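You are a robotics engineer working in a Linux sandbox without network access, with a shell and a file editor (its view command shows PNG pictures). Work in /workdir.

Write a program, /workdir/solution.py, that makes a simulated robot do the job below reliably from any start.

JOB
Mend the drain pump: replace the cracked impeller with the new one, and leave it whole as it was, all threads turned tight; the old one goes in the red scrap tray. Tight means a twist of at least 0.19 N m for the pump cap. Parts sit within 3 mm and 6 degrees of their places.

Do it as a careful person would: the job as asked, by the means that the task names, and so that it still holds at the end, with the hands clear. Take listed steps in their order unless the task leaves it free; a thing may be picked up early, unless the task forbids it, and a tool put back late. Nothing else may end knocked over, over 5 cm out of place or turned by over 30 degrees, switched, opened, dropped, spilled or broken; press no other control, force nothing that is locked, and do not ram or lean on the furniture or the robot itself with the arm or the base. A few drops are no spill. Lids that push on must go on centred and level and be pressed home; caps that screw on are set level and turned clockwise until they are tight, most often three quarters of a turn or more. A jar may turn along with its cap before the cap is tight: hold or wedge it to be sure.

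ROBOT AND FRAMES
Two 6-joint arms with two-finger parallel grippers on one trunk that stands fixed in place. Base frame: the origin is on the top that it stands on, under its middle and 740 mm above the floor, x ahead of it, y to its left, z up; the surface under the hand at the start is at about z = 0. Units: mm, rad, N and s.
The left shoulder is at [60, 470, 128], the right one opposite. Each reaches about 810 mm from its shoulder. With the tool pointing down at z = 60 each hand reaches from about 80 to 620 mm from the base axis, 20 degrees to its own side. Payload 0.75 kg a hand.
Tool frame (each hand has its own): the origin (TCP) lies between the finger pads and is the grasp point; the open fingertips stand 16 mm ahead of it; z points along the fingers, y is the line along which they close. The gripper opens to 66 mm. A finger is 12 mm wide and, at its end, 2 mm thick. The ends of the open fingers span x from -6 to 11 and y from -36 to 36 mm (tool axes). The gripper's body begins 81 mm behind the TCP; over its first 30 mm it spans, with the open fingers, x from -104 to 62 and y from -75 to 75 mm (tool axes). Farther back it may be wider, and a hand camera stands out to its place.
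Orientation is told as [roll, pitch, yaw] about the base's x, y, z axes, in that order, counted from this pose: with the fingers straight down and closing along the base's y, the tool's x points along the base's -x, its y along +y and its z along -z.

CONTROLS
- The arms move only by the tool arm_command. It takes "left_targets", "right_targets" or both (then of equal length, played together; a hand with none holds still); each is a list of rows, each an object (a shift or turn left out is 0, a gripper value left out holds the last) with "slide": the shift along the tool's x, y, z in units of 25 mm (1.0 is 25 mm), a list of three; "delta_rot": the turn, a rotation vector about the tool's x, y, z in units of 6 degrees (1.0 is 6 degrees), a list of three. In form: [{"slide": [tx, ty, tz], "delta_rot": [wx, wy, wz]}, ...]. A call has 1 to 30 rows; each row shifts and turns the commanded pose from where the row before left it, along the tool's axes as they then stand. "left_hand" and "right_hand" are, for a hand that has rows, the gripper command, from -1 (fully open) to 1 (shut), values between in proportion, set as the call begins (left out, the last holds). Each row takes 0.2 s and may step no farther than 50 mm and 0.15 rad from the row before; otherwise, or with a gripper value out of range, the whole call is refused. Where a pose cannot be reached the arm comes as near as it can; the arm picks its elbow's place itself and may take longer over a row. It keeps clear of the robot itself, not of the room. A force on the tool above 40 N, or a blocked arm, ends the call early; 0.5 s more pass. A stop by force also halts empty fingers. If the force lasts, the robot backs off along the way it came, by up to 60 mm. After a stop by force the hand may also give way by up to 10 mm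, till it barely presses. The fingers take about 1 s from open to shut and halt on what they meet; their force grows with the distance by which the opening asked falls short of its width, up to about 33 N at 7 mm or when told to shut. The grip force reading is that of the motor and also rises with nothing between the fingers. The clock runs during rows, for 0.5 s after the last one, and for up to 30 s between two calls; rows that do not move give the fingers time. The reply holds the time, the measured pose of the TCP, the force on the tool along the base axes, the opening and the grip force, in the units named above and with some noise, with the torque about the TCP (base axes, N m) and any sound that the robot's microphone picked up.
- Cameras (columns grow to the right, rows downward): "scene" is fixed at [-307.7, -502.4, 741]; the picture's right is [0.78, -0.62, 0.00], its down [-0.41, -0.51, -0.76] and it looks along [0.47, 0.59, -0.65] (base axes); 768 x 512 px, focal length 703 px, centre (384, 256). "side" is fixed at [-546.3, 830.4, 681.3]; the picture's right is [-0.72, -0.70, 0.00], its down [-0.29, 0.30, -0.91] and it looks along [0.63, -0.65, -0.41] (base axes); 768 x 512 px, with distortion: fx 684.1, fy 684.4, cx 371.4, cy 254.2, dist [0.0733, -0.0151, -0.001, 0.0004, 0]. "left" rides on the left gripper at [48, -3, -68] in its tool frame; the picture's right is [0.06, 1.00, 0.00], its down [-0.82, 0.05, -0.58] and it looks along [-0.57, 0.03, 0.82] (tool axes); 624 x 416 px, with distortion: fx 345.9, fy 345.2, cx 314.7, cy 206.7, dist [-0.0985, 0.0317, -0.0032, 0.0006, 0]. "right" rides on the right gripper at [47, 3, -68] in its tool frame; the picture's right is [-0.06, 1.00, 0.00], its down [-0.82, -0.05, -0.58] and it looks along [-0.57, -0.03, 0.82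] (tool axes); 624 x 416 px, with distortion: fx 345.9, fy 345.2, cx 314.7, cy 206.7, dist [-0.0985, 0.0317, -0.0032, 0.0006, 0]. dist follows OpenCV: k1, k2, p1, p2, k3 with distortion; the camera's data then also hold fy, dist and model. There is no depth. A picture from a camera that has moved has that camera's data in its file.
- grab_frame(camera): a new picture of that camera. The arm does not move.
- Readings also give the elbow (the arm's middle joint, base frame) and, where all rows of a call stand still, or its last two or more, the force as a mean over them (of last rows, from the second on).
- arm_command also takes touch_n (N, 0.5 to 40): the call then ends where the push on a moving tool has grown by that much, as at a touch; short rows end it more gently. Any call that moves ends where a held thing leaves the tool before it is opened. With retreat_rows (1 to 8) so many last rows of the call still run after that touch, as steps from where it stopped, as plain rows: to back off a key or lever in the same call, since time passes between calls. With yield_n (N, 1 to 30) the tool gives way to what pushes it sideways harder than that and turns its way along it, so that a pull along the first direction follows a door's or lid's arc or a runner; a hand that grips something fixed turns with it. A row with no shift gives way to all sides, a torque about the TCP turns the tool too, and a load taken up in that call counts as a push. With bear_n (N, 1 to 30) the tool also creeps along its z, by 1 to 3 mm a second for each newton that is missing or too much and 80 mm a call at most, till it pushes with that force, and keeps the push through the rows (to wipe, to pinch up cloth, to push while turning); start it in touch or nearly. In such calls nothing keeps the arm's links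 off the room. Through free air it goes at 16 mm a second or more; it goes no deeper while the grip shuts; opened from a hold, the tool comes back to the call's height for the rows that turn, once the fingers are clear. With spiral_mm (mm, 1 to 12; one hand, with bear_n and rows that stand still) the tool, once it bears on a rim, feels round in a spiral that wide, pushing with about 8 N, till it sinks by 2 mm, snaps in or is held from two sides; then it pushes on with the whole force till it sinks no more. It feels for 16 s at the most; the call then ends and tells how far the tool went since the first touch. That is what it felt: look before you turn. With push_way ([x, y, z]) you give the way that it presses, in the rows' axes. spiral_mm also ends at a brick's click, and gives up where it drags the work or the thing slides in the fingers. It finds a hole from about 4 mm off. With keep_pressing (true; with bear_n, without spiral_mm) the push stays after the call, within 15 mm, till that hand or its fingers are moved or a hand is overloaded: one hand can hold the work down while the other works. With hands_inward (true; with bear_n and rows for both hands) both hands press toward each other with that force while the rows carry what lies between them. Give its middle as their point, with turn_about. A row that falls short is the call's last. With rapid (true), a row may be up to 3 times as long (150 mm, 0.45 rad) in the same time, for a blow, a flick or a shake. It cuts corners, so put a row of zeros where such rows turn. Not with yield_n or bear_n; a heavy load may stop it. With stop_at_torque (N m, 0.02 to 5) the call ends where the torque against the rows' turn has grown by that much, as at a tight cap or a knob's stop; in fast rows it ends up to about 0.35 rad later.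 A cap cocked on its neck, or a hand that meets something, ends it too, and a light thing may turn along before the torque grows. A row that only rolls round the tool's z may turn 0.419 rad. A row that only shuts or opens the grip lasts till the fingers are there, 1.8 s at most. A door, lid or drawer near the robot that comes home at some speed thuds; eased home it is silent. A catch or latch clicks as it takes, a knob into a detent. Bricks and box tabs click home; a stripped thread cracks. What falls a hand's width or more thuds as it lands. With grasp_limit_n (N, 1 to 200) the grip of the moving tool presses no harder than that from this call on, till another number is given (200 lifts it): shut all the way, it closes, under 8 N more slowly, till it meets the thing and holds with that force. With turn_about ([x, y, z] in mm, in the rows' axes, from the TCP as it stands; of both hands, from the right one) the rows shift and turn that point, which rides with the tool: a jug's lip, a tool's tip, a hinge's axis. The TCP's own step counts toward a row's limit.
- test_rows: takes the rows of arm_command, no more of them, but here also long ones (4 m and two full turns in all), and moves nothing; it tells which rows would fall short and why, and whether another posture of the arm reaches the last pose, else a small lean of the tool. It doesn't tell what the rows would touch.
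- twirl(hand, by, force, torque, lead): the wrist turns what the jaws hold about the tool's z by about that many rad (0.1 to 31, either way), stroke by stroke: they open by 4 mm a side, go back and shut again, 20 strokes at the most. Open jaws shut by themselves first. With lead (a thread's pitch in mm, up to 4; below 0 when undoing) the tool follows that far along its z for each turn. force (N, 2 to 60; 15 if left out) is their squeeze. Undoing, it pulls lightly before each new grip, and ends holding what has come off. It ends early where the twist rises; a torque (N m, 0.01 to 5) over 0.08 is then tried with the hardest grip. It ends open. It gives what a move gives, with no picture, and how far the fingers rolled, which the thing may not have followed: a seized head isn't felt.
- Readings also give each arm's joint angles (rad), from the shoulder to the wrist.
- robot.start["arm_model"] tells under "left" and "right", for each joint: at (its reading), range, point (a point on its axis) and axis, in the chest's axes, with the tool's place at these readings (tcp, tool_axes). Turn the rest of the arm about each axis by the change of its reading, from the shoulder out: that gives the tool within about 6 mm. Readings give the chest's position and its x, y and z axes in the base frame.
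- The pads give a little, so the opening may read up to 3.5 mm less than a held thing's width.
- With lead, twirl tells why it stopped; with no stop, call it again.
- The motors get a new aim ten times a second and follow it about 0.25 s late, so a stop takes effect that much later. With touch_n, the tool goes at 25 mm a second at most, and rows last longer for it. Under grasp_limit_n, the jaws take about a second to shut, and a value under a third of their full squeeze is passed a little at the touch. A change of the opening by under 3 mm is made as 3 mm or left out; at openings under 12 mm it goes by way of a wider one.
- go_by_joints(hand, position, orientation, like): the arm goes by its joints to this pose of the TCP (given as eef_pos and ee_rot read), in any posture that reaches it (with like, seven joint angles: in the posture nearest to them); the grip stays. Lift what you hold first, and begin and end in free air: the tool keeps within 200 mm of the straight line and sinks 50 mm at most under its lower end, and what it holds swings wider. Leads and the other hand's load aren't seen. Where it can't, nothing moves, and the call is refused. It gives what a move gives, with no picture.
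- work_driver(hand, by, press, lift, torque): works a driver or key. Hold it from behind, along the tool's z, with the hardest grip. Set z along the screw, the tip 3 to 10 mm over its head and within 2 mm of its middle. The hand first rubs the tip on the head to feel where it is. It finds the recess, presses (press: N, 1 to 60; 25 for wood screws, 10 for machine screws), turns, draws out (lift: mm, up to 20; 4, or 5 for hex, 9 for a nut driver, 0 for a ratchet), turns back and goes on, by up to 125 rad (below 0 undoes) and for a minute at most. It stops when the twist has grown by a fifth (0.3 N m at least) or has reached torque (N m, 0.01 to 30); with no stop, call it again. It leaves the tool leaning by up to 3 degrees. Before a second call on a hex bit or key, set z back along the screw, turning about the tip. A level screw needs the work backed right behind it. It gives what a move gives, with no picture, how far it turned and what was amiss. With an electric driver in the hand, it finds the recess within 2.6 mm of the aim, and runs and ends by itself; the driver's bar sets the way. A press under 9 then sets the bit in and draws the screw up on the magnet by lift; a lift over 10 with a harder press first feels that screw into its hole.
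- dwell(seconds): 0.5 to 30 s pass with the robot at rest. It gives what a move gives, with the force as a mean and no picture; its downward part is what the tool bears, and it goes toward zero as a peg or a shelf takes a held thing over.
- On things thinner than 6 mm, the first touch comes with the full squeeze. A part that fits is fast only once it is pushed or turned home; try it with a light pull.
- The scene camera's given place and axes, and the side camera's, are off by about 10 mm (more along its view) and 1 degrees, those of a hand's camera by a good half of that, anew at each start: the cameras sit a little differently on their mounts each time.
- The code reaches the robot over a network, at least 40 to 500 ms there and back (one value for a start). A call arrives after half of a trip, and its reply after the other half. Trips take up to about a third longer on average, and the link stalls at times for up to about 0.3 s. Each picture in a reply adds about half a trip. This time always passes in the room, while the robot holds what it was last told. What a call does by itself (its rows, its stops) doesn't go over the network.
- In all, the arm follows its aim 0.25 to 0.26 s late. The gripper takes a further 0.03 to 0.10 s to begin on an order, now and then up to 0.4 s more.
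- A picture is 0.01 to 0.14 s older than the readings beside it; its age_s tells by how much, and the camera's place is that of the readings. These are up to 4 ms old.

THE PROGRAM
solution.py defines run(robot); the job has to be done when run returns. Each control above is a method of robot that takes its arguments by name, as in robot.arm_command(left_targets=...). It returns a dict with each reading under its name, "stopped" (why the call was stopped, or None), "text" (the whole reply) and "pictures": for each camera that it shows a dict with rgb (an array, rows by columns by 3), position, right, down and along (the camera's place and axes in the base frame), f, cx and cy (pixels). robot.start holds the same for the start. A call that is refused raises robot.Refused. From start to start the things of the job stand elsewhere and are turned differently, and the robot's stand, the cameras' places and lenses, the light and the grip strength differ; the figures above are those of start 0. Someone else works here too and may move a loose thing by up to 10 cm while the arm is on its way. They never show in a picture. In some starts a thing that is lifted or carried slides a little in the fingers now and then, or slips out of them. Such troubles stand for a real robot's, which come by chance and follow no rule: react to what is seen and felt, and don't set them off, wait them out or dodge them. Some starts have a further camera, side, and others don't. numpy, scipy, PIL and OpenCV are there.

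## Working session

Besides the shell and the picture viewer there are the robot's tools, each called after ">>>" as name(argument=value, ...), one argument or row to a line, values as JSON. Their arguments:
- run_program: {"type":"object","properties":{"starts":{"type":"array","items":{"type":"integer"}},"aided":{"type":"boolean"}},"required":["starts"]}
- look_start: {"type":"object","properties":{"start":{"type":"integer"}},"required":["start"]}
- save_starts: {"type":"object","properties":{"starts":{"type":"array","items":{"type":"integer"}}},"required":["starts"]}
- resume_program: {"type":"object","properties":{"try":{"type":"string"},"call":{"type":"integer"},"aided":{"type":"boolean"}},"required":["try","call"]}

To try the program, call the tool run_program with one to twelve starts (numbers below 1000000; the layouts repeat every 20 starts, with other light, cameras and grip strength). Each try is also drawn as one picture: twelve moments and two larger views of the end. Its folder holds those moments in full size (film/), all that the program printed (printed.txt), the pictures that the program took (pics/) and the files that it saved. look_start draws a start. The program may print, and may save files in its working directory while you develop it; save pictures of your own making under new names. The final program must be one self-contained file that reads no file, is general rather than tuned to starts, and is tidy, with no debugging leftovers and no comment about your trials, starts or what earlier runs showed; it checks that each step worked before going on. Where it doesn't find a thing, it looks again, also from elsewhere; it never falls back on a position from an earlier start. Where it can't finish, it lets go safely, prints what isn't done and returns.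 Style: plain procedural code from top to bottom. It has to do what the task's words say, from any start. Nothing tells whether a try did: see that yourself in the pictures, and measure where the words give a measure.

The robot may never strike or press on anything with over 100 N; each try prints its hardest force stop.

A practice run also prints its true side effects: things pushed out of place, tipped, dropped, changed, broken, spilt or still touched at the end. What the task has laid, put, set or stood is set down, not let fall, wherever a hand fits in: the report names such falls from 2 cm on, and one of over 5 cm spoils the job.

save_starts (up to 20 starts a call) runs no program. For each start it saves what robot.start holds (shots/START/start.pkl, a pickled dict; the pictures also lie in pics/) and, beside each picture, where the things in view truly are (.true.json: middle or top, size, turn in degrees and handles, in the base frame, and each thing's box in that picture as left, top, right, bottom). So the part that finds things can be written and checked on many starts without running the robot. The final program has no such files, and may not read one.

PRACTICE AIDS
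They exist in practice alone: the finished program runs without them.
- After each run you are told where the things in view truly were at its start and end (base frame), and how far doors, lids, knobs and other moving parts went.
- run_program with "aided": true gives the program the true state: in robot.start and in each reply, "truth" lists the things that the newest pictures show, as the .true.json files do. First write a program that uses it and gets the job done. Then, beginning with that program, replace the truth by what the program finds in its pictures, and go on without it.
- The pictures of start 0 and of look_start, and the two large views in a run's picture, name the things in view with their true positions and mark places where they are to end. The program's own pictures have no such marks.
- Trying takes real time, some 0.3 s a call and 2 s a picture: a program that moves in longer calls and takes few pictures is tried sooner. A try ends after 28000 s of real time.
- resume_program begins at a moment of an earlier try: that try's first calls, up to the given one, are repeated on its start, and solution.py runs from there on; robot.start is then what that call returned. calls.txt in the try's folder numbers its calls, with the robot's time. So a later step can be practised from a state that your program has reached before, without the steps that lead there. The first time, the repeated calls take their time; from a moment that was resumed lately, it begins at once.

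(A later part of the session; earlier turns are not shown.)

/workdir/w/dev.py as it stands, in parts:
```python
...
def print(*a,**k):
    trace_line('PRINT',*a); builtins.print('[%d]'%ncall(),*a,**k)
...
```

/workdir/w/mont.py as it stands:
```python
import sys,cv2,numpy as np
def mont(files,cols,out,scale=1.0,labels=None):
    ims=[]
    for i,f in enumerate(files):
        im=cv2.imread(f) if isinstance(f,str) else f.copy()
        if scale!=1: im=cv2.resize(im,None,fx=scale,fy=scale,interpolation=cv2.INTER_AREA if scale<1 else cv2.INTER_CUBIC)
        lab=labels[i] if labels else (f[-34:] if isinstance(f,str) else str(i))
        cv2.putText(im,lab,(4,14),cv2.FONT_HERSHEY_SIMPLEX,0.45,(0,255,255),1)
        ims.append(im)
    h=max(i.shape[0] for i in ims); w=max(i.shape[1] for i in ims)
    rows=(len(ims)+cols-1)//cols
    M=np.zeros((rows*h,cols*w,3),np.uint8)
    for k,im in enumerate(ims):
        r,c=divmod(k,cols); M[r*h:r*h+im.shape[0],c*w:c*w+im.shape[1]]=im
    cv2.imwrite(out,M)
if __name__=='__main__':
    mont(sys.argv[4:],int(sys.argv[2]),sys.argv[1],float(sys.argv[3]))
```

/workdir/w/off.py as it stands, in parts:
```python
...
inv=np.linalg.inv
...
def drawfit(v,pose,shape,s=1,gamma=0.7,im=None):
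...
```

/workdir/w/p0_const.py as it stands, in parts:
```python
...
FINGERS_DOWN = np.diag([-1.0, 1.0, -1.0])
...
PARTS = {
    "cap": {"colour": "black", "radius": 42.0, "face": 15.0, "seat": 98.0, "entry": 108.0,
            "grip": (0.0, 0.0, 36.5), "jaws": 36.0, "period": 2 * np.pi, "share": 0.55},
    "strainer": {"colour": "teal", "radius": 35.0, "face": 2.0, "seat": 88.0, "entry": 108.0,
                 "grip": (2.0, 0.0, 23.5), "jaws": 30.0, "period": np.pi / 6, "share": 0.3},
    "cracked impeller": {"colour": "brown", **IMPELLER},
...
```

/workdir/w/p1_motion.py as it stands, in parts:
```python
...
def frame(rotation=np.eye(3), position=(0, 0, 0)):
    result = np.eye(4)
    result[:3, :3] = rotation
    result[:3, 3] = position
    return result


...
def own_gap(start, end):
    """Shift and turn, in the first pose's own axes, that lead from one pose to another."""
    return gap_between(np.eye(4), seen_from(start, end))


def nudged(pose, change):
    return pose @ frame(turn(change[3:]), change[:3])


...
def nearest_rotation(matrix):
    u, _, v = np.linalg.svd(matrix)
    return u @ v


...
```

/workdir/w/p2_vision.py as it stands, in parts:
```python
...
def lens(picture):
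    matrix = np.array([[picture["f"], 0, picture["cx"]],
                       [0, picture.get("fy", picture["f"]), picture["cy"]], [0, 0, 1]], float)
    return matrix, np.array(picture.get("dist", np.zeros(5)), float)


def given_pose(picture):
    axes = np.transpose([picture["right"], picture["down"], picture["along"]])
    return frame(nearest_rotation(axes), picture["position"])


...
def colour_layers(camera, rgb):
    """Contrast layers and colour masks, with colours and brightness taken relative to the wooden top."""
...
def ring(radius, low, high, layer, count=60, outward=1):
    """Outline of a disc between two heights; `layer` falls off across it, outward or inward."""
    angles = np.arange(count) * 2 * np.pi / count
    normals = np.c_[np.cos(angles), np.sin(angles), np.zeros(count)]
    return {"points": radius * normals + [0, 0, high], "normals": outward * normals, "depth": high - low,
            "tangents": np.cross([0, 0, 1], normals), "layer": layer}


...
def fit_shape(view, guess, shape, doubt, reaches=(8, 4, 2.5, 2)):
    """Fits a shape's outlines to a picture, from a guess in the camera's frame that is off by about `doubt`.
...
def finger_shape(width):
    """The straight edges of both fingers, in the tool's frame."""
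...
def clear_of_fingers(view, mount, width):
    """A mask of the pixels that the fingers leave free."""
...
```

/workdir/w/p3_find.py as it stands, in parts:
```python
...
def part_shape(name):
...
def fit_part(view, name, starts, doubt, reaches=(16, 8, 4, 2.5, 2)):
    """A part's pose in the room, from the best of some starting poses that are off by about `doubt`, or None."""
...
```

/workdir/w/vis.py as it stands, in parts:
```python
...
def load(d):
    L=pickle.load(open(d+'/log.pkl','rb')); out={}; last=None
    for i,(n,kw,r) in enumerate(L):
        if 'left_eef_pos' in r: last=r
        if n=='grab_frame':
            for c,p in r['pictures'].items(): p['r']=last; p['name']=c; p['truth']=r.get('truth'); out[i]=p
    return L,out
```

```bash
cd /workdir; sed -n 900,1320p solution.py
```

```text
            return point
        free &= np.linalg.norm(points - point, axis=1) > 35
    raise Trouble("there is no room to lay the %s down" % name)


# ---------------------------------------------------------------- handling

def lower(hand, goal):
    """Goes down slowly to a goal, and stops at anything in the way.

    The joints' friction alone may feel like a touch; a short firm step tells the two apart.
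    """
    while follow(hand, line_to(hand, goal, 5.0), touch_n=15):
        touched_at = tool_pose(hand)[2, 3]
        if upward_force(hand) < 14 and touched_at < goal[2, 3] + 4:
            return
        if upward_force(hand) < 14:
            follow(hand, line_to(hand, goal, 3.0)[:4])
        if upward_force(hand) > 14 or tool_pose(hand)[2, 3] > touched_at - 1.5:
            raise Trouble("the %s hand met something on its way down" % hand)


def wrist_roll(hand):
    here = tool_pose(hand)
    return wrapped(yaw_of(here) - azimuth(hand, here[:3, 3]))


def take_hold(hand, name, pose, roll=0.0):
    """Shuts the fingers on a part, with the wrist's roll as near to the given one as the part allows."""
    part = PARTS[name]
    yaw = handy_yaw(hand, pose[:3, 3], yaw_of(pose), np.pi if leans(pose) else min(part["period"], np.pi), roll)
    goal = level(pose[:3, 3] + (part["grip"][2] - 5) * pose[:3, 2] * [1, 1, 0], yaw) @ frame(FINGERS_DOWN, part["grip"])
    above = 25.0 if name in PLACES or name == "cap" else 132.0 - goal[2, 3]
    set_jaws(hand, part["jaws"])
    travel(hand, raised(goal, max(above, 25.0)), within=1.5)
    lower(hand, goal)
    move(hand, goal, within=1.0)
    set_jaws(hand, 0)
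    hold = seen_from(tool_pose(hand), pose)
    hold = frame(turn([-hold[1, 2], 0, 0])) @ hold  # The pads square the part and centre it.
    hold[1, 3] = 0
    ARMS[hand].update(holds=name, hold=hold)
    if not grips(hand):
        let_go(hand)
        raise Trouble("the fingers missed the %s" % name)


def let_go(hand):
    """Opens the fingers a little and draws them up."""
    set_jaws(hand, PARTS[ARMS[hand]["holds"]]["jaws"])
    ARMS[hand]["holds"] = None
    lift(hand)


def held_pose(hand):
    return tool_pose(hand) @ ARMS[hand]["hold"]


def tool_for(hand, pose):
    """The tool pose that brings the held part to this pose."""
    return pose @ np.linalg.inv(ARMS[hand]["hold"])


def yaw_in_hand(hand):
    return yaw_of(held_pose(hand)) - yaw_of(tool_pose(hand))


def set_down(hand):
    """Sets the held part down at the place that is noted for it."""
    name = ARMS[hand]["holds"]
    point = PLACES[name][:3, 3] * [1, 1, 0]
    in_tray = any(beyond(tray, PLACES[tray], point) < 0 for tray in ("green tray", "red tray"))
    pose = level(point + [0, 0, TRAY_FLOOR * in_tray], azimuth(hand, point) + yaw_in_hand(hand))
    travel(hand, tool_for(hand, raised(pose, 40)))
    lower(hand, tool_for(hand, raised(pose, 13)))
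    press(hand, 3)
    check_grip(hand)
    if held_pose(hand)[2, 3] - pose[2, 3] > 16:
        raise Trouble("the %s does not come to rest" % name)
    PLACES[name] = level(held_pose(hand)[:3, 3], yaw_of(pose))
    let_go(hand)


def pick_up(hand, name, pose, place):
    """Lifts a part; `place` is where it may be set down."""
    take_hold(hand, name, pose)
    PLACES[name] = level(place)
    lift(hand)
    measure_hold(hand)


def lay_aside(hand, name, pose):
    """Moves a part that has slipped from the fingers to a bare spot, where it lies flat and in nothing's way."""
    pick_up(hand, name, pose, find_room(hand, name, [hand]))
    set_down(hand)


def ease_down(hand, seat):
    """Lowers the held part toward its seat in short steps, each aimed anew, as long as it sinks."""
    heights = [held_pose(hand)[2, 3] - seat[2, 3]]
    while heights[-1] > 2 and (len(heights) < 5 or heights[-1] < heights[-5] - 2):
        move(hand, tool_for(hand, raised(seat, max(heights[-1] - 2.5, 0))))
        heights.append(held_pose(hand)[2, 3] - seat[2, 3])


def insert(hand, seat, force):
    """Brings the held part over the pump and presses it onto its seat."""
    name = ARMS[hand]["holds"]
    point, in_hand = seat[:3, 3], yaw_in_hand(hand)
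    roll = wrapped(yaw_of(seat) - in_hand - azimuth(hand, point), PARTS[name]["period"])
    seat = level(point, in_hand + azimuth(hand, point) + np.clip(roll, -WRIST_RANGE, WRIST_RANGE))
    travel(hand, tool_for(hand, raised(seat, 122 - seat[2, 3])), within=2.0)
    measure_hold(hand)
    entry = tool_for(hand, raised(seat, PARTS[name]["entry"] + 6 - seat[2, 3]))
    lower(hand, entry)
    move(hand, entry, within=0.8)
    ease_down(hand, seat)
    press(hand, force)
    check_grip(hand)
    if abs(held_pose(hand)[2, 3] - seat[2, 3]) > 5:
        raise Trouble("the %s does not go onto its seat" % name)
    del PLACES[name]


def twist(hand, angle, step=0.2, **options):
    """Rolls the tool, anticlockwise from above, while it bears down; tells whether a torque stopped it."""
    count, before = int(abs(angle) / step) + 1, wrist_roll(hand)
    rows = [{"delta_rot": [0, 0, -angle / count / np.radians(6)]}] * count
    stopped = play(hand, rows, bear_n=7, **options)
    if ARMS[hand]["holds"] == "cap":
        STATE["unscrewed"] += wrist_roll(hand) - before
    if stopped and "torque" not in stopped:
        raise Trouble("the %s arm was stopped: %s" % (hand, stopped))
    return bool(stopped)


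def comes_free(hand):
    """Pulls at the held cap till it rises or the pull has grown; sets it back if it holds."""
    height = tool_pose(hand)[2, 3]
    for pull in (14, 6, 6, 6):
        move(hand, raised(tool_pose(hand), pull), step=3)
        if upward_force(hand) < -12:
            break
        if tool_pose(hand)[2, 3] > height + 4:
            return True
    press(hand, 3)
    return False


def turns_free(hand):
    """Turns the held cap past the end of its thread, or till it resists there, and tries it."""
    twist(hand, STROKE, 0.12, stop_at_torque=TIGHTENING_TORQUE)
    return comes_free(hand)


def drag_pump(hand, goal):
    """Slides the pump to a pose by the pipe that faces the arm, pulling a little farther since the arm gives."""
    for _ in range(4):
        find_pump(hand)
        pump = PLACES["pump"]
        way = goal[:3, 3] - pump[:3, 3]
        if np.linalg.norm(way) < 15:
            return
        yaw = handy_yaw(hand, pump[:3, 3], yaw_of(pump), np.pi)
        grip = upright_tool(pump[:3, 3] - 64 * heading(yaw) + [0, 0, 88], yaw)
        set_jaws(hand, 50)
        travel(hand, raised(grip, 40), within=2.0)
        lower(hand, grip)
        move(hand, grip, within=2.0)
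        set_jaws(hand, 0)
        if not 20 < opening(hand) < 30:
            raise Trouble("the fingers missed the pump's pipe")
        PLACES["pump"] = pump_at(goal)
        beyond_goal = frame(position=6 * way / np.linalg.norm(way)) @ PLACES["pump"]
        move(hand, beyond_goal @ seen_from(pump, tool_pose(hand)), step=4, within=5.0)
        set_jaws(hand, 50)
        lift(hand)
    raise Trouble("the pump does not slide")


def make_safe():
    """Empties both hands without letting anything fall, and draws them up."""
    for hand in HANDS:
        name = ARMS[hand]["holds"]
        if name in PLACES and grips(hand):
            try:
                lift(hand)
                set_down(hand)
            except STATE["troubles"]:
                for _ in range(2):
                    play(hand, [{}] * 25, bear_n=3)
        if ARMS[hand]["holds"]:
            if name in PLACES:
                PLACES[name] = level(tool_pose(hand)[:3, 3] * [1, 1, 0])
            let_go(hand)
        elif opening(hand) < 35:
            set_jaws(hand, opening(hand) + 12)
        lift(hand)


# ---------------------------------------------------------------- the job

def look_around():
    """Finds the pump and the trays, and gives each hand its share of the work."""
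    for hand in HANDS:
        park(hand)
    for name in ("pump", "green tray", "red tray"):
        found = next(survey(name, HANDS), None)
        if found is None:
            raise Trouble("the %s was not found" % name)
        PLACES[name] = found
    STATE["worker"], STATE["helper"] = sorted(HANDS, key=lambda hand: distance(hand, PLACES["green tray"][:3, 3]))


def get_ready():
    hand = STATE["worker"]
    calibrate_arm(hand)
    PLACES["new impeller"] = find_tray("green tray", hand)
    find_outside(hand, "new impeller")


def start_on_pump():
    """Clears the helping hand away and brings the pump within the working hand's reach; gives that hand."""
    hand = STATE["worker"]
    park(STATE["helper"])
    pump = PLACES["pump"]
    if distance(hand, pump[:3, 3]) > REACH:
        STATE.setdefault("pump's place", pump)
        drag_pump(hand, level(shoulder(hand) + (REACH - 20) * heading(azimuth(hand, pump[:3, 3])), yaw_of(pump)))
    return hand


def find_cap(hand):
    """The pose of the cap if it is on the pump; its yaw corrects the count of how far it is unscrewed."""
    pose = find_in_pump(hand, "cap")
    if pose is not None:
        turned = yaw_of(pose) - yaw_of(PLACES["pump"])
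        STATE["unscrewed"] += wrapped(turned - STATE["turns"].setdefault("cap", turned) - STATE["unscrewed"])
    return pose


def take_cap_off():
    hand = start_on_pump()
    for _ in range(14):
        last = THREAD_LENGTH - STATE["unscrewed"] < STROKE - 1.0
        room = find_room(hand, "cap", [hand]) if last else None
        pose = find_cap(hand)
        if pose is None:
            lay_aside(hand, "cap", find_outside(hand, "cap"))
            break
        take_hold(hand, "cap", pose, -STROKE / 2)
        STATE["cap"] = "loose"
        thread_left = THREAD_LENGTH - STATE["unscrewed"]
        if not last:
            twist(hand, np.clip(thread_left - 0.7, 0.3, STROKE))
        elif (thread_left < 0 and comes_free(hand)) or turns_free(hand):
            PLACES["cap"] = level(room)
            lift(hand)
            measure_hold(hand)
            set_down(hand)
            break
        let_go(hand)
    else:
        raise Trouble("the cap does not come off")
    STATE.update(cap="off", unscrewed=THREAD_LENGTH)


def take_out(hand, name, place):
    """Lifts a part out of the pump and sets it down; tells whether it was in there."""
    pose = find_in_pump(hand, name)
    if pose is None:
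        return False
    STATE["turns"].setdefault(name, yaw_of(pose) - yaw_of(PLACES["pump"]))
    pick_up(hand, name, pose, place)
    set_down(hand)
    return True


def take_strainer_out():
    hand = start_on_pump()
    if not take_out(hand, "strainer", find_room(hand, "strainer", [hand])):
        lay_aside(hand, "strainer", find_outside(hand, "strainer"))


def is_scrapped(hand):
    name, tray = "cracked impeller", find_tray("red tray", hand)
    found = spot([aim_camera(hand, tray[:3, 3], 50, 200)], name, tray[:3, 3], 140)
    return found is not None and beyond("red tray", tray, found[:3, 3]) < -PARTS[name]["radius"]


def scrap_old_impeller():
    """The hand beside the red tray takes it there; where that hand cannot reach the pump, by way of the table."""
    worker, helper, name = start_on_pump(), STATE["helper"], "cracked impeller"
    direct = distance(helper, PLACES["pump"][:3, 3]) < REACH
    if not direct:
        take_out(worker, name, find_room(worker, name, HANDS))
    park(worker)
    if not ARMS[helper]["calibrated"]:
        calibrate_arm(helper)
    if not is_scrapped(helper):
        middle = PLACES["red tray"][:3, 3]
        if not (direct and take_out(helper, name, middle)):
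            pick_up(helper, name, find_outside(helper, name), middle)
            set_down(helper)
        if not is_scrapped(helper):
            raise Trouble("the cracked impeller is not in the red tray")
    STATE["turns"]["new impeller"] = STATE["turns"].get(name, 0.0)


def fetch(hand, name):
    """Measures the pump's place anew and picks up a part from the table or a tray; lays it flat first if it leans."""
    find_pump(hand)
    pose = find_outside(hand, name)
    if leans(pose):
        lay_aside(hand, name, pose)
        pose = find_outside(hand, name)
    pick_up(hand, name, pose, pose[:3, 3])
    if ARMS[hand]["hold"][2, 3] > PARTS[name]["grip"][2] + 2.5:
        raise Trouble("the %s has slid in the fingers" % name)


def is_seated(hand, name):
    """Checks a part in the pump: one that is turned is turned back, one that is off its seat is taken out."""
    for _ in range(3):
        pose = find_in_pump(hand, name)
        if pose is None:
            return False
        gap = own_gap(seat_of(name), pose)
        if np.linalg.norm(gap[:3]) > 2.8 or leans(pose):
            break
        if abs(gap[5]) < np.radians(4):
            return True
        take_hold(hand, name, pose)
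        twist(hand, -gap[5], 0.05)
        let_go(hand)
    take_out(hand, name, find_room(hand, name, [hand]))
    return False


def put_in(name):
    hand = start_on_pump()
    for _ in range(3):
        if is_seated(hand, name):
            return
        fetch(hand, name)
        insert(hand, seat_of(name), 10)
        let_go(hand)
    raise Trouble("the %s does not sit in its place" % name)


def put_impeller_in():
    put_in("new impeller")


def put_strainer_in():
    put_in("strainer")


def screw_cap_on():
    """Turns the cap till the torque has stopped two strokes in a row, with the cap right down on the housing."""
    hand = start_on_pump()
    STATE["cap"] = "loose"
    if find_cap(hand) is None:
        fetch(hand, "cap")
        insert(hand, seat_of("cap") @ level([0, 0, THREAD_PITCH * THREAD_LENGTH / (2 * np.pi)], THREAD_LENGTH), 6)
        STATE["unscrewed"] = THREAD_LENGTH
        let_go(hand)
    stops = 0
    for _ in range(16):
        pose = find_cap(hand)
        if pose is None:
            raise Trouble("the cap is not on the pump")
        down = pose[2, 3] < PARTS["cap"]["seat"] + 0.7 * THREAD_PITCH
        if down and stops >= 2:
            STATE["cap"] = "home"
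            return
        if stops == 3:
            take_cap_off()
            raise Trouble("the cap jams on its thread")
        take_hold(hand, "cap", pose, STROKE / 2)
        step = 0.2 if STATE["unscrewed"] > STROKE + 0.6 and not stops else 0.09
        stops = stops + 1 if twist(hand, -STROKE, step, stop_at_torque=TIGHTENING_TORQUE) else 0
        check_grip(hand)
        let_go(hand)
    raise Trouble("the cap does not get tight")


def tidy_up():
    if "pump's place" in STATE:
        drag_pump(STATE["worker"], STATE["pump's place"])
    for hand in HANDS:
        park(hand)


def attempt(step):
    """Tries a step several times, each time from a safe state; tells whether it worked."""
    for _ in range(5):
        try:
            make_safe()
            step()
            return True
        except STATE["troubles"] as trouble:
            print("%s: %s" % (step.__name__.replace("_", " "), trouble))
    return False


def run(robot):
    STATE.update({"robot": robot, "reading": robot.start, "troubles": (Trouble, robot.Refused),
                  "fixed cameras": [camera for camera in robot.start["pictures"] if camera not in HANDS],
                  "cap": "home", "unscrewed": 0.0, "turns": {}})
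    for hand in HANDS:
        set_up_arm(hand, robot.start)
    steps = [look_around, get_ready, take_cap_off, take_strainer_out, scrap_old_impeller,
             put_impeller_in, put_strainer_in, screw_cap_on, tidy_up]
    while steps and attempt(steps[0]):
        steps.pop(0)
    if steps:
        attempt(make_safe)
        print("Not done: " + ", ".join(step.__name__.replace("_", " ") for step in steps))
    else:
        print("The pump is mended.")
```

```bash
cd /workdir; ls runs/038_start57; ls runs/038_start57/pics | wc -l; cat w/mm.py; head -5 runs/038_start57/calls.txt; grep -n "grab_frame" runs/038_start57/calls.txt | awk '{print $1,$2,$3,$4,$5,$6,$7}' | tr '\n' ';' | cut -c1-4000
```

```text
calls.txt
film
film.png
pics
printed.txt
solution.py
202
import cv2,sys,numpy as np,glob
d=sys.argv[1]; ims=[]
for i in sys.argv[2].split(','):
    f=sorted(glob.glob('runs/%s/pics/%s_*.png'%(d,i)))[0] if '_' not in i else 'runs/%s/pics/%s.png'%(d,i)
    im=cv2.resize(cv2.imread(f),(624,416)); cv2.putText(im,i,(5,25),0,0.9,(0,255,255),2); ims.append(im)
n=3 if len(ims)>4 else 2 if len(ims)>1 else 1
while len(ims)%n: ims.append(ims[0]*0)
cv2.imwrite('w/m1.png',np.vstack([np.hstack(ims[i:i+n]) for i in range(0,len(ims),n)]))
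1 3.0 s arm_command
2 5.8 s arm_command
3 5.9 s grab_frame
4 6.7 s grab_frame
5 7.7 s grab_frame
3:3 5.9 s grab_frame   ;4:4 6.7 s grab_frame   ;5:5 7.7 s grab_frame   ;7:7 9.4 s grab_frame   ;10:10 14.7 s grab_frame   ;12:12 16.6 s grab_frame   ;14:14 18.4 s grab_frame   ;17:17 22.3 s grab_frame   ;21:21 29.0 s grab_frame   ;25:25 34.3 s grab_frame   ;28:28 39.4 s grab_frame   ;30:30 46.0 s grab_frame   ;33:33 50.9 s grab_frame   ;36:36 53.9 s grab_frame   ;40:40 59.5 s grab_frame   ;42:42 61.1 s grab_frame   ;58:58 85.4 s grab_frame   ;60:60 87.1 s grab_frame   ;81:81 116.2 s grab_frame   ;83:83 117.8 s grab_frame   ;98:98 140.9 s grab_frame   ;100:100 142.6 s grab_frame   ;114:114 166.6 s grab_frame   ;116:116 168.3 s grab_frame   ;130:130 190.4 s grab_frame   ;132:132 192.1 s grab_frame   ;148:148 216.4 s grab_frame   ;151:151 221.2 s grab_frame   ;153:153 222.8 s grab_frame   ;167:167 246.5 s grab_frame   ;175:175 261.8 s grab_frame   ;177:177 264.0 s grab_frame   ;179:179 265.3 s grab_frame   ;182:182 268.6 s grab_frame   ;184:184 270.4 s grab_frame   ;186:186 272.3 s grab_frame   ;188:188 274.5 s grab_frame   ;200:200 291.7 s grab_frame   ;208:208 306.6 s grab_frame   ;211:211 310.8 s grab_frame   ;214:214 313.6 s grab_frame   ;226:226 327.4 s grab_frame   ;236:236 346.2 s grab_frame   ;239:239 350.7 s grab_frame   ;242:242 354.8 s grab_frame   ;246:246 361.5 s grab_frame   ;250:250 366.9 s grab_frame   ;253:253 373.4 s grab_frame   ;255:255 380.0 s grab_frame   ;257:257 381.9 s grab_frame   ;260:260 385.7 s grab_frame   ;263:263 388.6 s grab_frame   ;270:270 398.9 s grab_frame   ;278:278 415.9 s grab_frame   ;280:280 422.5 s grab_frame   ;282:282 424.5 s grab_frame   ;287:287 434.3 s grab_frame   ;290:290 437.8 s grab_frame   ;292:292 439.5 s grab_frame   ;300:300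 451.4 s grab_frame   ;303:303 454.8 s grab_frame   ;320:320 476.4 s grab_frame   ;323:323 479.1 s grab_frame   ;336:336 496.7 s grab_frame   ;339:339 499.4 s grab_frame   ;343:343 503.2 s grab_frame   ;346:346 506.9 s grab_frame   ;348:348 508.7 s grab_frame   ;357:357 521.4 s grab_frame   ;360:360 525.3 s grab_frame   ;379:379 546.8 s grab_frame   ;382:382 549.6 s grab_frame   ;386:386 553.1 s grab_frame   ;389:389 556.7 s grab_frame   ;391:391 558.5 s grab_frame   ;401:401 572.6 s grab_frame   ;409:409 587.6 s grab_frame   ;412:412 591.2 s grab_frame   ;414:414 593.0 s grab_frame   ;422:422 604.6 s grab_frame   ;424:424 607.7 s grab_frame   ;445:445 636.6 s grab_frame   ;447:447 638.3 s grab_frame   ;463:463 661.9 s grab_frame   ;465:465 663.5 s grab_frame   ;483:483 689.8 s grab_frame   ;485:485 691.5 s grab_frame   ;499:499 713.3 s grab_frame   ;501:501 714.9 s grab_frame   ;517:517 739.7 s grab_frame   ;519:519 741.5 s grab_frame   ;533:533 764.1 s grab_frame   ;535:535 765.7 s grab_frame   ;548:548 785.3 s grab_frame   ;550:550 787.0 s grab_frame   ;563:563 811.8 s grab_frame   ;565:565 813.4 s grab_frame   ;
```

```bash
cd /workdir; ls runs/038_start57/pics | grep png | tr '\n' ' ' | cut -c1-3000; python3 w/mm.py 038_start57 153,167,175,177,179,182
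```

```text
000_left.png 000_right.png 000_scene.png 000_side.png 004_scene.png 005_scene.png 006_scene.png 008_left.png 012_left.png 014_left.png 016_left.png 020_left.png 025_left.png 030_left.png 034_left.png 037_left.png 040_left.png 044_left.png 049_left.png 051_left.png 071_left.png 073_left.png 099_left.png 101_left.png 119_left.png 121_left.png 137_left.png 140_left.png 156_left.png 158_left.png 176_left.png 179_left.png 181_left.png 197_left.png 206_left.png 208_left.png 210_left.png 214_left.png 216_left.png 218_left.png 220_left.png 233_left.png 242_left.png 245_left.png 248_left.png 261_left.png 272_right.png 275_right.png 279_right.png 283_right.png 287_right.png 291_right.png 293_right.png 295_right.png 298_right.png 301_right.png 309_right.png 318_right.png 320_right.png 322_right.png 327_left.png 330_left.png 333_left.png 341_left.png 344_left.png 362_left.png 365_left.png 379_left.png 382_left.png 386_left.png 389_left.png 391_left.png 401_left.png 404_left.png 424_left.png 427_left.png 431_left.png 434_left.png 436_left.png 447_left.png 455_left.png 458_left.png 460_left.png 469_left.png 471_left.png 493_left.png 495_left.png 511_left.png 513_left.png 532_left.png 534_left.png 549_left.png 551_left.png 567_left.png 569_left.png 584_left.png 586_left.png 600_left.png 602_left.png 615_left.png 617_left.png Traceback (most recent call last):
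  File "/workdir/w/mm.py", line 4, in <module>
    f=sorted(glob.glob('runs/%s/pics/%s_*.png'%(d,i)))[0] if '_' not in i else 'runs/%s/pics/%s.png'%(d,i)
      ~~~~~~~~~~~~~~~~~~~~~~~~~~~~~~~~~~~~~~~~~~~~~~~~^^^
IndexError: list index out of range
```

```bash
cd /workdir; python3 w/mm.py 038_start57 181,197,208,220,447,469
```

```text
(no output)
```

View /workdir/w/m1.png

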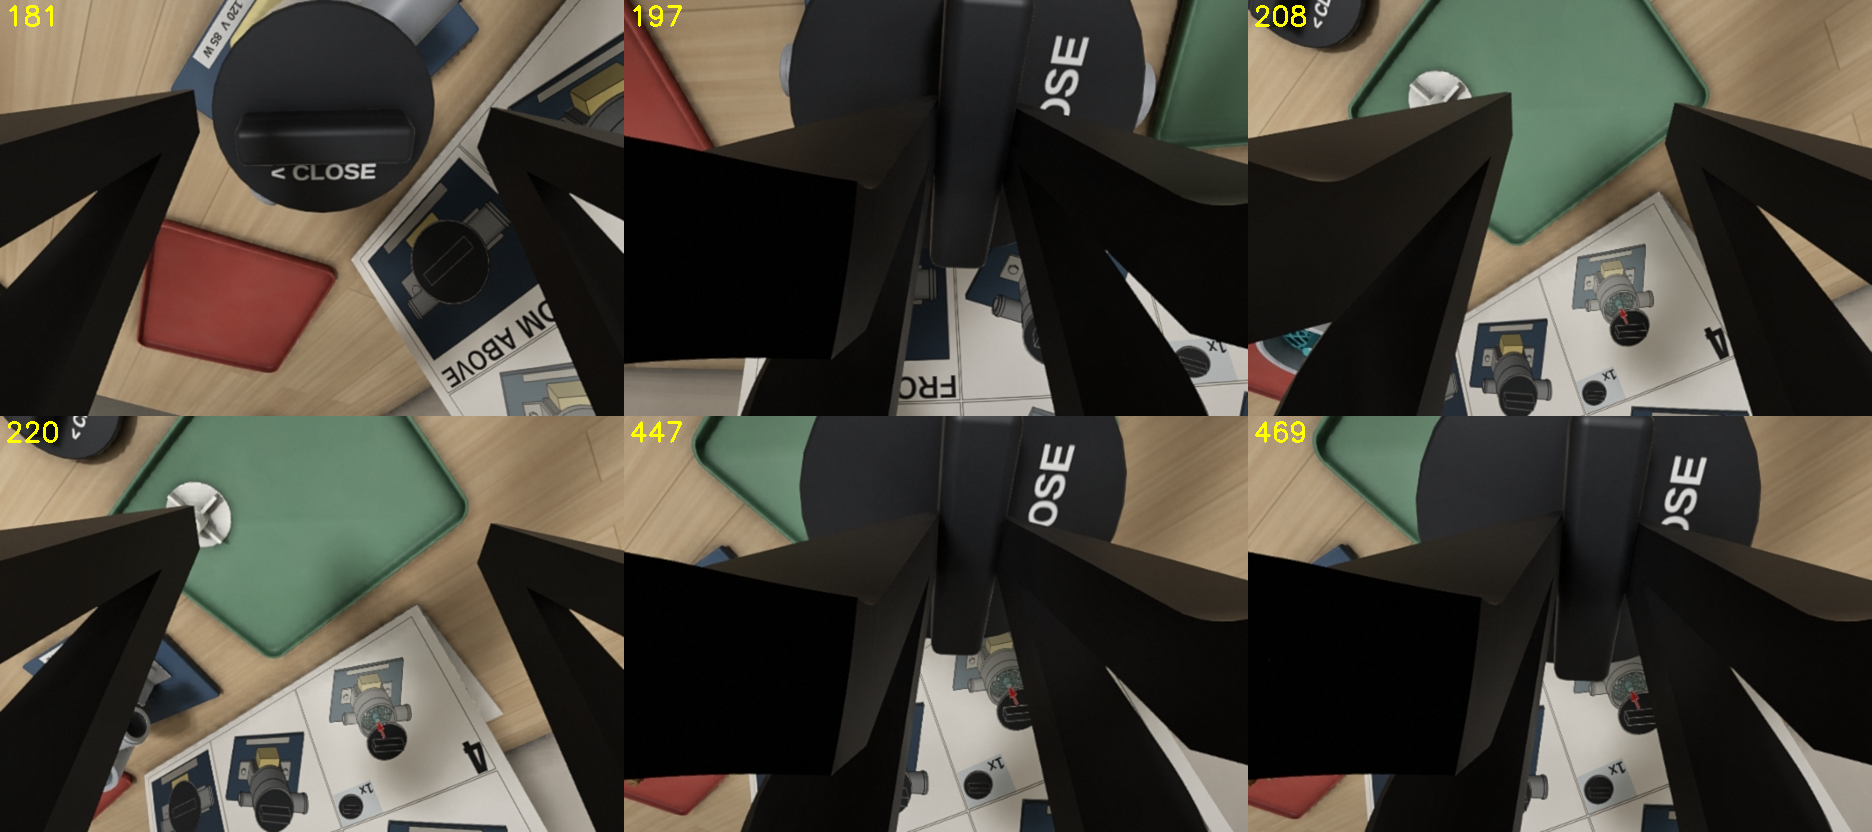

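```bash
cd /workdir; cat runs/038_start57/pics/197_left.json | head -50 | tr -d '\n ' | cut -c1-1500; echo; ls w/*.py | tr '\n' ' '; sed -n 1,60p w/off.py
```

```text
{"position":[264.6,-21.0,231.1],"right":[0.0162,0.9994,-0.0308],"down":[0.8179,0.0043,0.5755],"along":[0.5753,-0.0346,-0.8173],"f":345.9,"cx":314.7,"cy":206.7,"fy":345.2,"dist":[-0.0985,0.0317,-0.0032,0.0006,0],"model":"radial","age_s":0.035}

w/a1.py w/a10.py w/a11.py w/a12.py w/a13.py w/a14.py w/a15.py w/a2.py w/a3.py w/a4.py w/a5.py w/a6.py w/a7.py w/a8.py w/a9.py w/b1.py w/b2.py w/b3.py w/b4.py w/b5.py w/b6.py w/b7.py w/b8.py w/c1.py w/c2.py w/c3.py w/c4.py w/c5.py w/d1.py w/d10.py w/d11.py w/d12.py w/d13.py w/d14.py w/d15.py w/d16.py w/d17.py w/d18.py w/d19.py w/d2.py w/d20.py w/d21.py w/d22.py w/d23.py w/d24.py w/d3.py w/d4.py w/d5.py w/d6.py w/d7.py w/d8.py w/d9.py w/dev.py w/e1.py w/e10.py w/e2.py w/e3.py w/e4.py w/e5.py w/e6.py w/e7.py w/e8.py w/e9.py w/ed.py w/kin.py w/mm.py w/mont.py w/off.py w/p0_const.py w/p1_motion.py w/p2_vision.py w/p3_find.py w/p4_job.py w/pics.py w/show.py w/txt.py w/vis.py w/x1.py w/x2.py w/x3.py w/x4.py w/x5.py w/x6.py w/xlib.py import sys,pickle,os; sys.path.insert(0,'w')
for f in ('p0_const','p1_motion','p2_vision','p3_find','p4_job'):
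    if os.path.exists(f'w/{f}.py'): exec(compile(open(f'w/{f}.py').read(),f,'exec'))
from mont import mont
from scipy.optimize import least_squares
np.set_printoptions(precision=2, suppress=True, linewidth=220)
inv=np.linalg.inv
D=np.array([1,1,1,57.3,57.3,57.3])
def mk(camera,p):
    if 'r' in p: STATE['reading']=p['r']
    v=view_of(camera,p); v['rgb']=p['rgb']; return v
def loadlog(d):
    L=pickle.load(open(d+'/log.pkl','rb')); out={}; last=None
    for i,(n,kw,r) in enumerate(L):
        if 'left_eef_pos' in r: last=r
        if n=='grab_frame':
            for c,p in r['pictures'].items(): p['r']=last; p['name']=c; p['truth']=r.get('truth'); out[i]=p
    return L,out
def boot(st):
    STATE['reading']=st; WOOD.clear(); PLACES.clear()
    for h in HANDS: set_up_arm(h,st)
def drawfit(v,pose,shape,s=1,gamma=0.7,im=None):
    if im is None:
        im=(255*(v['rgb'][...,::-1]/255)**gamma).astype(np.uint8); im[v['clear']<0.5,0]=90
        im=cv2.resize(im,None,fx=s,fy=s,interpolation=cv2.INTER_CUBIC)
    for o in shape['outlines']:
        P,E,A,n=trace(v,pose,o,shape['bodies'],2.0); U=project(v,carry_over(pose,P))
        eye=inv(pose)[:3,3]; Q=o['points'].copy(); Q[((eye-Q)*o['normals']).sum(1)>0,2]-=o['depth']
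        for u in project(v,carry_over(pose,Q)): cv2.circle(im,tuple(int(x) for x in ((u+.5)*s-.5)*16),12,(0,0,255),-1,cv2.LINE_AA,4)
        for u,e,a in zip(U,E,A): cv2.circle(im,tuple(int(x) for x in ((e+.5)*s-.5)*16),18,(0,255,0) if abs((u-e)@a)<0.9 else (0,200,255),-1,cv2.LINE_AA,4)
    return im
def truth(r,name):
    for o in r.get('truth') or []:
        if o['name']==name: return o
def tpose(o): return level(list(o['centre'][:2])+[o['foot_top_z'][0]],np.radians(o['yaw']))
def classpic(v):
    im=np.zeros(v['light'].shape+(3,),np.uint8)+128
    for n,c in dict(wood=(140,190,220),navy=(200,60,0),teal=(200,200,0),green=(0,170,0),red=(0,0,220),brown=(20,70,140),white=(255,255,255),black=(0,0,0)).items(): im[v[n]>0.5]=c
    return im
def fit_dims(items, make, x0, doubt, reaches=(5,3,2), fixed_prior=None):
    """items: list of (view, pose in camera); make(x)->shape"""
    x=np.array(x0,float); n=len(x); ch=np.zeros((len(items),6))
    for reach in reaches:
        T=[]
        for (v,g),c in zip(items,ch):
            sh=make(x); pose=nudged(g,c); row=[]
            for k,o in enumerate(sh['outlines']):
                Pp,E,A,_=trace(v,pose,o,sh['bodies'],reach)
                eye=inv(pose)[:3,3]; Q=o['points'].copy(); low=((eye-Q)*o['normals']).sum(1)>0; Q[low,2]-=o['depth']
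                idx=np.array([np.argmin(np.linalg.norm(Q-p,axis=1)) for p in Pp],int)
                row.append((k,idx,low[idx],E,A))
            T.append(row)
        def res(z):
            sh=make(z[:n]); out=[(z[:n]-x0)/(fixed_prior if fixed_prior is not None else 3.0)]
            for j,((v,g),row) in enumerate(zip(items,T)):
                c=z[n+6*j:n+6*j+6]; pose=nudged(g,c); out.append(c/doubt)
                for k,idx,low,E,A in row:
                    if len(idx)==0: continue
                    o=sh['outlines'][k]; Q=o['points'][idx].copy(); Q[low,2]-=o['depth']
                    out.append(((project(v,carry_over(pose,Q))-E)*A).sum(1)/0.4)
```

```bash
cd /workdir; cat > w/f1.py <<'E'
exec(open('w/off.py').read())
import json,glob,sys
def loadpic(d,n):
    p=json.load(open(f'runs/{d}/pics/{n}.json')); p['rgb']=cv2.imread(f'runs/{d}/pics/{n}.png')[...,::-1].copy(); return p
def rawview(cam,p):
    v=colour_layers(cam,p['rgb']); v.update(lens=lens(p),pose=given_pose(p),clear=np.ones_like(v['light']),rgb=p['rgb']); return v
def nominal(cam):
    if cam=='left': return frame(nearest_rotation(np.array([[0.06,1,0],[-0.82,0.05,-0.58],[-0.57,0.03,0.82]]).T),[48,-3,-68])
    return frame(nearest_rotation(np.array([[-0.06,1,0],[-0.82,-0.05,-0.58],[-0.57,-0.03,0.82]]).T),[47,3,-68])
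def mount_of(d,n,cam):
    v=rawview(cam,loadpic(d,n))
    shifts = [(x, y, z) for x in (0, -6, 6) for y in (0, -6, 6) for z in range(-32, 33, 8)]
    for shift in sorted(shifts, key=np.linalg.norm):
        guess = np.linalg.inv(nominal(cam) @ frame(position=shift))
        fingers, _, counts = fit_shape(v, guess, finger_shape(66.1),[6, 6, 6, 0.008, 0.008, 0.008], (45, 30, 15, 8, 4, 2, 2))
        if counts[0, 0] > 0.85 * max(counts[0, 1], 100): return inv(fingers)
if __name__=='__main__':
    d='038_start57'; M=mount_of(d,'008_left','left'); print(M)
    ims=[]
    for n in ['197_left','447_left','469_left','471_left']:
        for k in sorted(glob.glob(f'runs/{d}/pics/*_left.png')):
            k=k.split('/')[-1][:-4]
            if k>=n: break
            if int(k[:3])>int(n[:3])-25: rawview('left',loadpic(d,k))
        v=rawview('left',loadpic(d,n)); v['clear']=clear_of_fingers(v,M,13.5)
        hold=inv(frame(FINGERS_DOWN,PARTS['cap']['grip']))
        best=None
        for slid in (0,4,8,12):
            g=inv(M)@hold@frame(position=(0,0,-slid))
            seen,_,c=fit_shape(v,g,part_shape('cap'),[3,3,3,.04,.04,.001],(16,8,4,2.5,2))
            print(n,slid,c.tolist(),own_gap(hold,M@seen)*D)
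            if best is None or c[0,0]>best[0]: best=(c[0,0],seen)
        ims.append(drawfit(v,best[1],part_shape('cap'),1.4))
    cv2.imwrite('w/m1.png',np.vstack([np.hstack(ims[:2]),np.hstack(ims[2:])]))
E
python3 w/f1.py
```

```text
[[  0.06  -0.81  -0.58  32.67]
 [  1.     0.04   0.04  -8.79]
 [ -0.01  -0.58   0.81 -58.35]
 [  0.     0.     0.     1.  ]]
197_left 0 [[14, 19]] [-1.41  0.28  2.47  0.18  0.5   0.  ]
197_left 4 [[7, 20]] [-0.23 -1.93 -3.18 -0.07 -0.04 -0.  ]
197_left 8 [[0, 19]] [-0.  0. -8.  0.  0.  0.]
197_left 12 [[0, 21]] [ -0.   0. -12.   0.   0.   0.]
447_left 0 [[3, 20]] [ 0.36 -0.04 -1.7  -0.12  0.2  -0.  ]
447_left 4 [[8, 19]] [-0.23  0.04 -4.59  0.03 -0.15  0.  ]
447_left 8 [[14, 20]] [-2.39 -0.05 -6.95 -0.36  0.17  0.  ]
447_left 12 [[10, 20]] [ -1.1   -1.51 -10.63   0.41  -0.24  -0.  ]
469_left 0 [[16, 20]] [ 0.03  0.02  0.25 -0.09 -0.01  0.  ]
469_left 4 [[16, 20]] [-0.03  0.05  0.09  0.05 -0.2  -0.  ]
469_left 8 [[5, 21]] [ 0.8  -2.31 -6.97 -0.15  0.09 -0.  ]
469_left 12 [[0, 21]] [ -0.   0. -12.   0.   0.   0.]
471_left 0 [[9, 21]] [-0.45  1.26  0.47  0.11 -0.34  0.  ]
471_left 4 [[13, 19]] [-0.75  0.08 -4.57 -0.32  0.02  0.  ]
471_left 8 [[13, 19]] [-1.35  0.14 -5.38  0.3   0.78  0.  ]
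471_left 12 [[8, 22]] [  0.6   -2.24 -10.87  -0.16  -0.03  -0.  ]
```

View /workdir/w/m1.png

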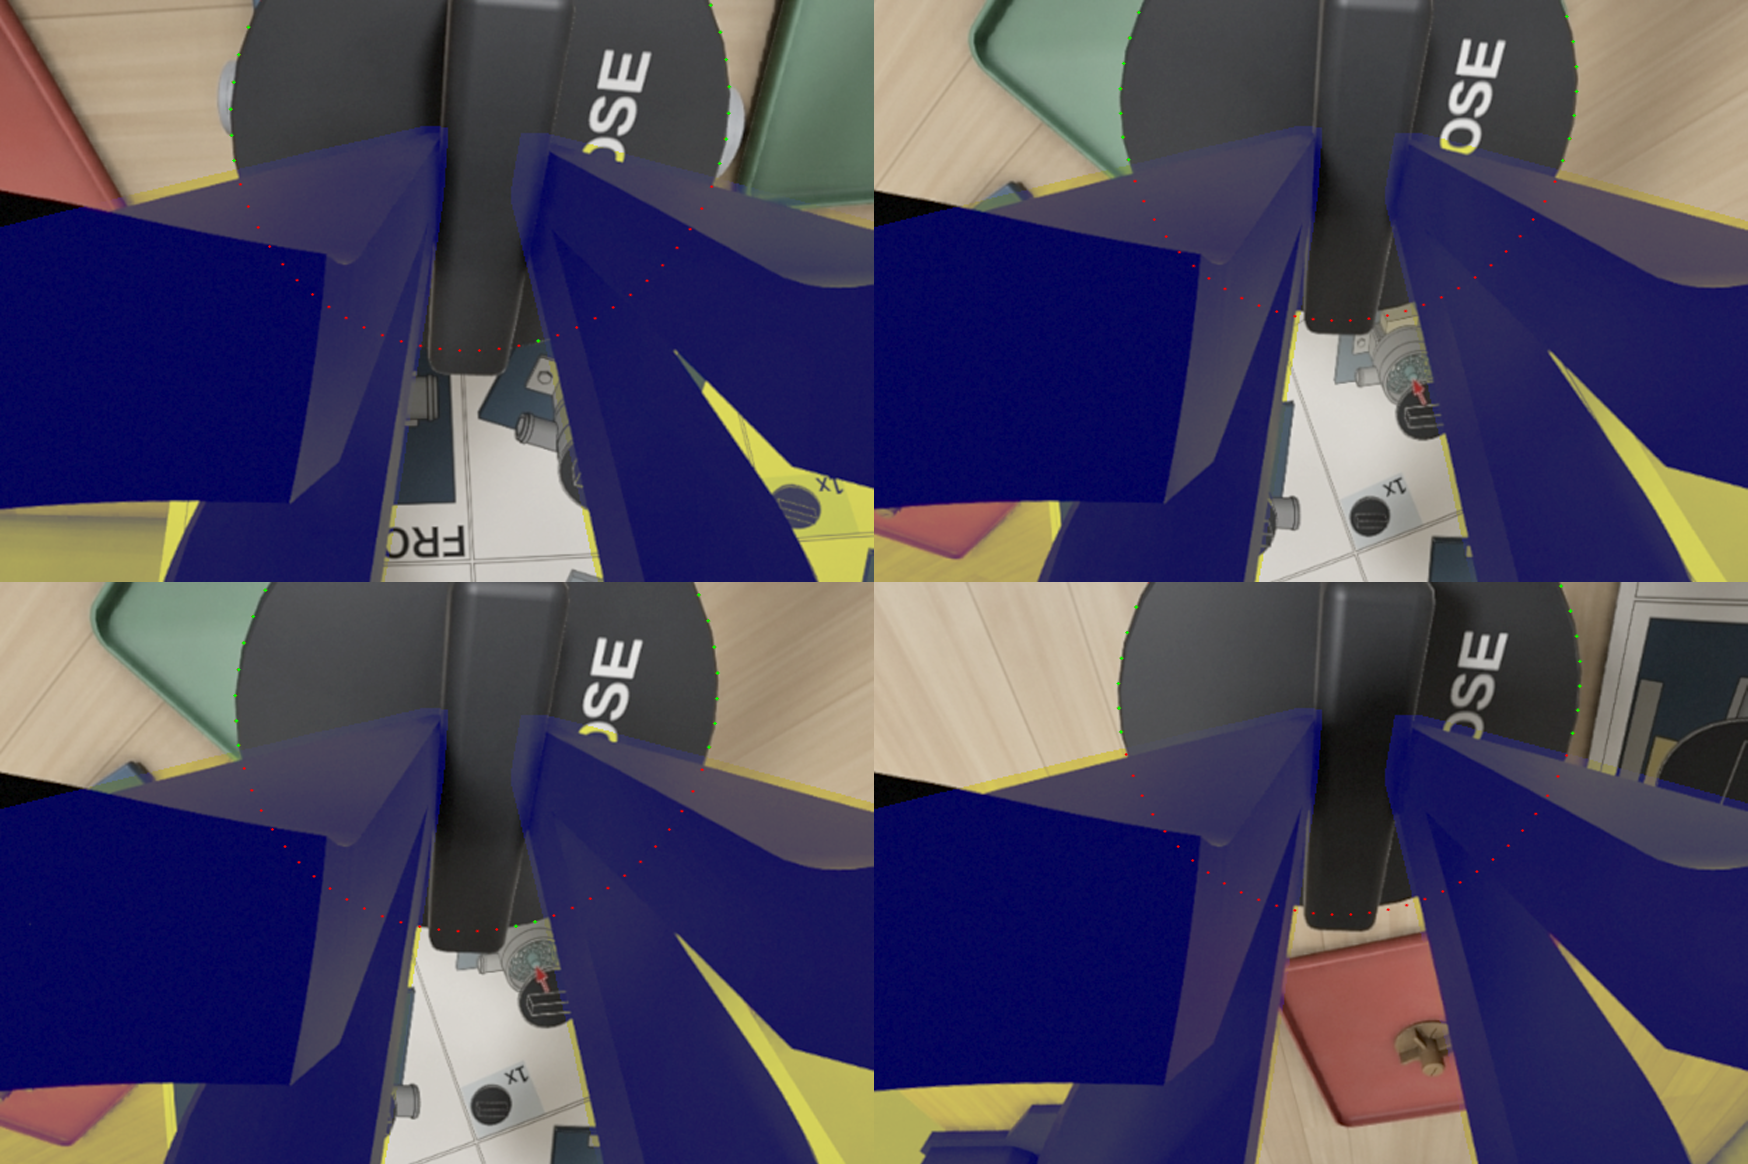

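```bash
cd /workdir; cat > w/f2.py <<'E'
__name__='x'
exec(open('w/f1.py').read())
d='038_start57'; M=mount_of(d,'008_left','left')
V=[]
for n in ['197_left','447_left','469_left','471_left']:
    for k in sorted(glob.glob(f'runs/{d}/pics/*_left.png')):
        k=k.split('/')[-1][:-4]
        if k>=n: break
        if int(k[:3])>int(n[:3])-25: rawview('left',loadpic(d,k))
    v=rawview('left',loadpic(d,n)); v['clear']=clear_of_fingers(v,M,13.5); v['pose']=M; V.append((n,v))
old=part_shape
def shape2(name,count=90,rib=True):
    return {"outlines":[ring(41.9,10.2,13.8,"dark",count)],"bodies":[(x,8.0,15.0,38.0) for x in (-28,-14,0,14,28)] if rib else []}
for label,sh in (('old',old),('90',lambda n:shape2(n,90,False)),('90+rib',shape2),('120+rib',lambda n:shape2(n,120))):
    part_shape=sh
    for n,v in V:
        rng=np.random.default_rng(0); out=[]
        for t in range(25):
            hold=nudged(inv(frame(FINGERS_DOWN,PARTS['cap']['grip'])),rng.normal(size=6)*[1.5,0,2,0,0.02,0.03])
            p=fit_part(v,'cap',[hold@frame(position=(0,0,-s)) for s in (0,4,8,12)],[3,3,3,.04,.04,.001])
            if p is not None: out.append(p[:3,3])
        print(label,n,len(out),np.mean(out,0),np.std(out,0))
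E
python3 w/f2.py
```

```text
old 197_left 18 [ 1.4   0.3  33.99] [0.14 0.02 0.11]
old 447_left 13 [ 2.5  -0.02 43.55] [0.27 0.05 0.35]
old 469_left 24 [ 0.01  0.03 36.29] [0.11 0.02 0.11]
old 471_left 24 [ 0.94  0.07 41.29] [0.28 0.03 0.3 ]
90 197_left 20 [ 1.39  0.3  33.99] [0.1  0.02 0.09]
90 447_left 19 [ 2.35 -0.04 43.36] [0.34 0.02 0.33]
90 469_left 25 [ 0.    0.04 36.29] [0.07 0.01 0.08]
90 471_left 25 [ 1.08  0.06 41.46] [0.24 0.02 0.27]
90+rib 197_left 20 [ 1.39  0.3  33.99] [0.1  0.02 0.1 ]
90+rib 447_left 25 [ 2.24 -0.15 43.65] [0.45 0.41 1.02]
90+rib 469_left 25 [ 0.01  0.04 36.3 ] [0.07 0.01 0.09]
90+rib 471_left 25 [ 0.92  0.07 41.27] [0.23 0.02 0.28]
120+rib 197_left 22 [ 1.39  0.29 34.  ] [0.09 0.02 0.08]
120+rib 447_left 25 [ 2.38 -0.03 43.36] [0.27 0.02 0.29]
120+rib 469_left 25 [ 0.    0.04 36.3 ] [0.06 0.01 0.08]
120+rib 471_left 25 [ 0.98  0.06 41.34] [0.19 0.03 0.21]
```

```bash
cd /workdir; cat > w/f3.py <<'E'
exec(open('w/f2.py').read().split("for label")[0])
for label,sh,sl,doubt,reaches in (('old+-4',old,(-4,0,4,8,12),[3,3,3,.04,.04,.001],(16,8,4,2.5,2)),
      ('120',lambda n:shape2(n,120,False),(-4,0,4,8,12),[3,3,3,.04,.04,.001],(16,8,4,2.5,2)),
      ('120+rib',lambda n:shape2(n,120),(-4,0,4,8,12),[3,3,3,.04,.04,.001],(16,8,4,2.5,2)),
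      ('120 d5',lambda n:shape2(n,120,False),(-4,0,4,8,12),[5,3,5,.04,.04,.001],(16,8,4,2.5,2)),
      ('180',lambda n:shape2(n,180,False),(-4,0,4,8,12),[3,3,3,.04,.04,.001],(16,8,4,2.5,2)),
      ('120+rib d5',lambda n:shape2(n,120),(-4,0,4,8,12),[5,3,5,.04,.04,.001],(16,8,4,2.5,2)),
      ):
    part_shape=sh
    for n,v in V:
        rng=np.random.default_rng(0); out=[]
        for t in range(25):
            hold=nudged(inv(frame(FINGERS_DOWN,PARTS['cap']['grip'])),rng.normal(size=6)*[2,0,2.5,0,0.02,0.03])
            p=fit_part(v,'cap',[hold@frame(position=(0,0,-s)) for s in sl],doubt,reaches)
            if p is not None: out.append(p[:3,3]); last=p
        print(label,n,len(out),np.mean(out,0),np.std(out,0),fit_shape(v,inv(M)@last,sh('cap'),doubt,(2,))[2].tolist())
E
python3 w/f3.py
```

```text
old+-4 197_left 21 [ 1.35  0.31 33.9 ] [0.15 0.02 0.13] [[13, 19]]
old+-4 447_left 14 [ 2.52 -0.02 43.52] [0.44 0.06 0.48] [[12, 20]]
old+-4 469_left 22 [-0.01  0.03 36.27] [0.12 0.02 0.13] [[15, 19]]
old+-4 471_left 16 [ 0.93  0.15 40.97] [0.26 0.35 1.26] [[15, 21]]
120 197_left 22 [ 1.37  0.3  33.95] [0.09 0.02 0.09] [[26, 38]]
120 447_left 17 [ 2.48 -0.04 43.47] [0.26 0.02 0.26] [[26, 40]]
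120 469_left 25 [-0.02  0.04 36.25] [0.06 0.01 0.07] [[30, 38]]
120 471_left 25 [ 1.12  0.06 41.49] [0.23 0.02 0.23] [[33, 41]]
120+rib 197_left 25 [ 1.35  0.3  33.93] [0.1  0.02 0.1 ] [[26, 28]]
120+rib 447_left 25 [ 2.31 -0.09 43.52] [0.42 0.32 0.82] [[27, 30]]
120+rib 469_left 25 [-0.01  0.04 36.27] [0.06 0.01 0.09] [[29, 29]]
120+rib 471_left 25 [ 0.98  0.06 41.34] [0.21 0.03 0.22] [[32, 32]]
120 d5 197_left 23 [ 1.35  0.3  33.93] [0.05 0.02 0.06] [[26, 38]]
120 d5 447_left 23 [ 2.55 -0.04 43.51] [0.27 0.03 0.28] [[29, 40]]
120 d5 469_left 25 [-0.02  0.04 36.26] [0.05 0.01 0.05] [[30, 38]]
120 d5 471_left 25 [ 1.13  0.05 41.48] [0.17 0.02 0.18] [[33, 41]]
180 197_left 22 [ 1.35  0.3  33.94] [0.06 0.02 0.08] [[39, 57]]
180 447_left 21 [ 2.46 -0.03 43.43] [0.39 0.04 0.42] [[40, 58]]
180 469_left 25 [-0.01  0.04 36.27] [0.05 0.01 0.06] [[47, 59]]
180 471_left 25 [ 1.1   0.04 41.46] [0.12 0.02 0.12] [[48, 60]]
120+rib d5 197_left 25 [ 1.35  0.3  33.93] [0.05 0.02 0.06] [[26, 28]]
120+rib d5 447_left 25 [ 2.48 -0.03 43.44] [0.09 0.02 0.1 ] [[27, 30]]
120+rib d5 469_left 25 [-0.02  0.03 36.26] [0.05 0.01 0.05] [[30, 30]]
120+rib d5 471_left 25 [ 0.96  0.06 41.29] [0.17 0.03 0.18] [[32, 32]]
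```

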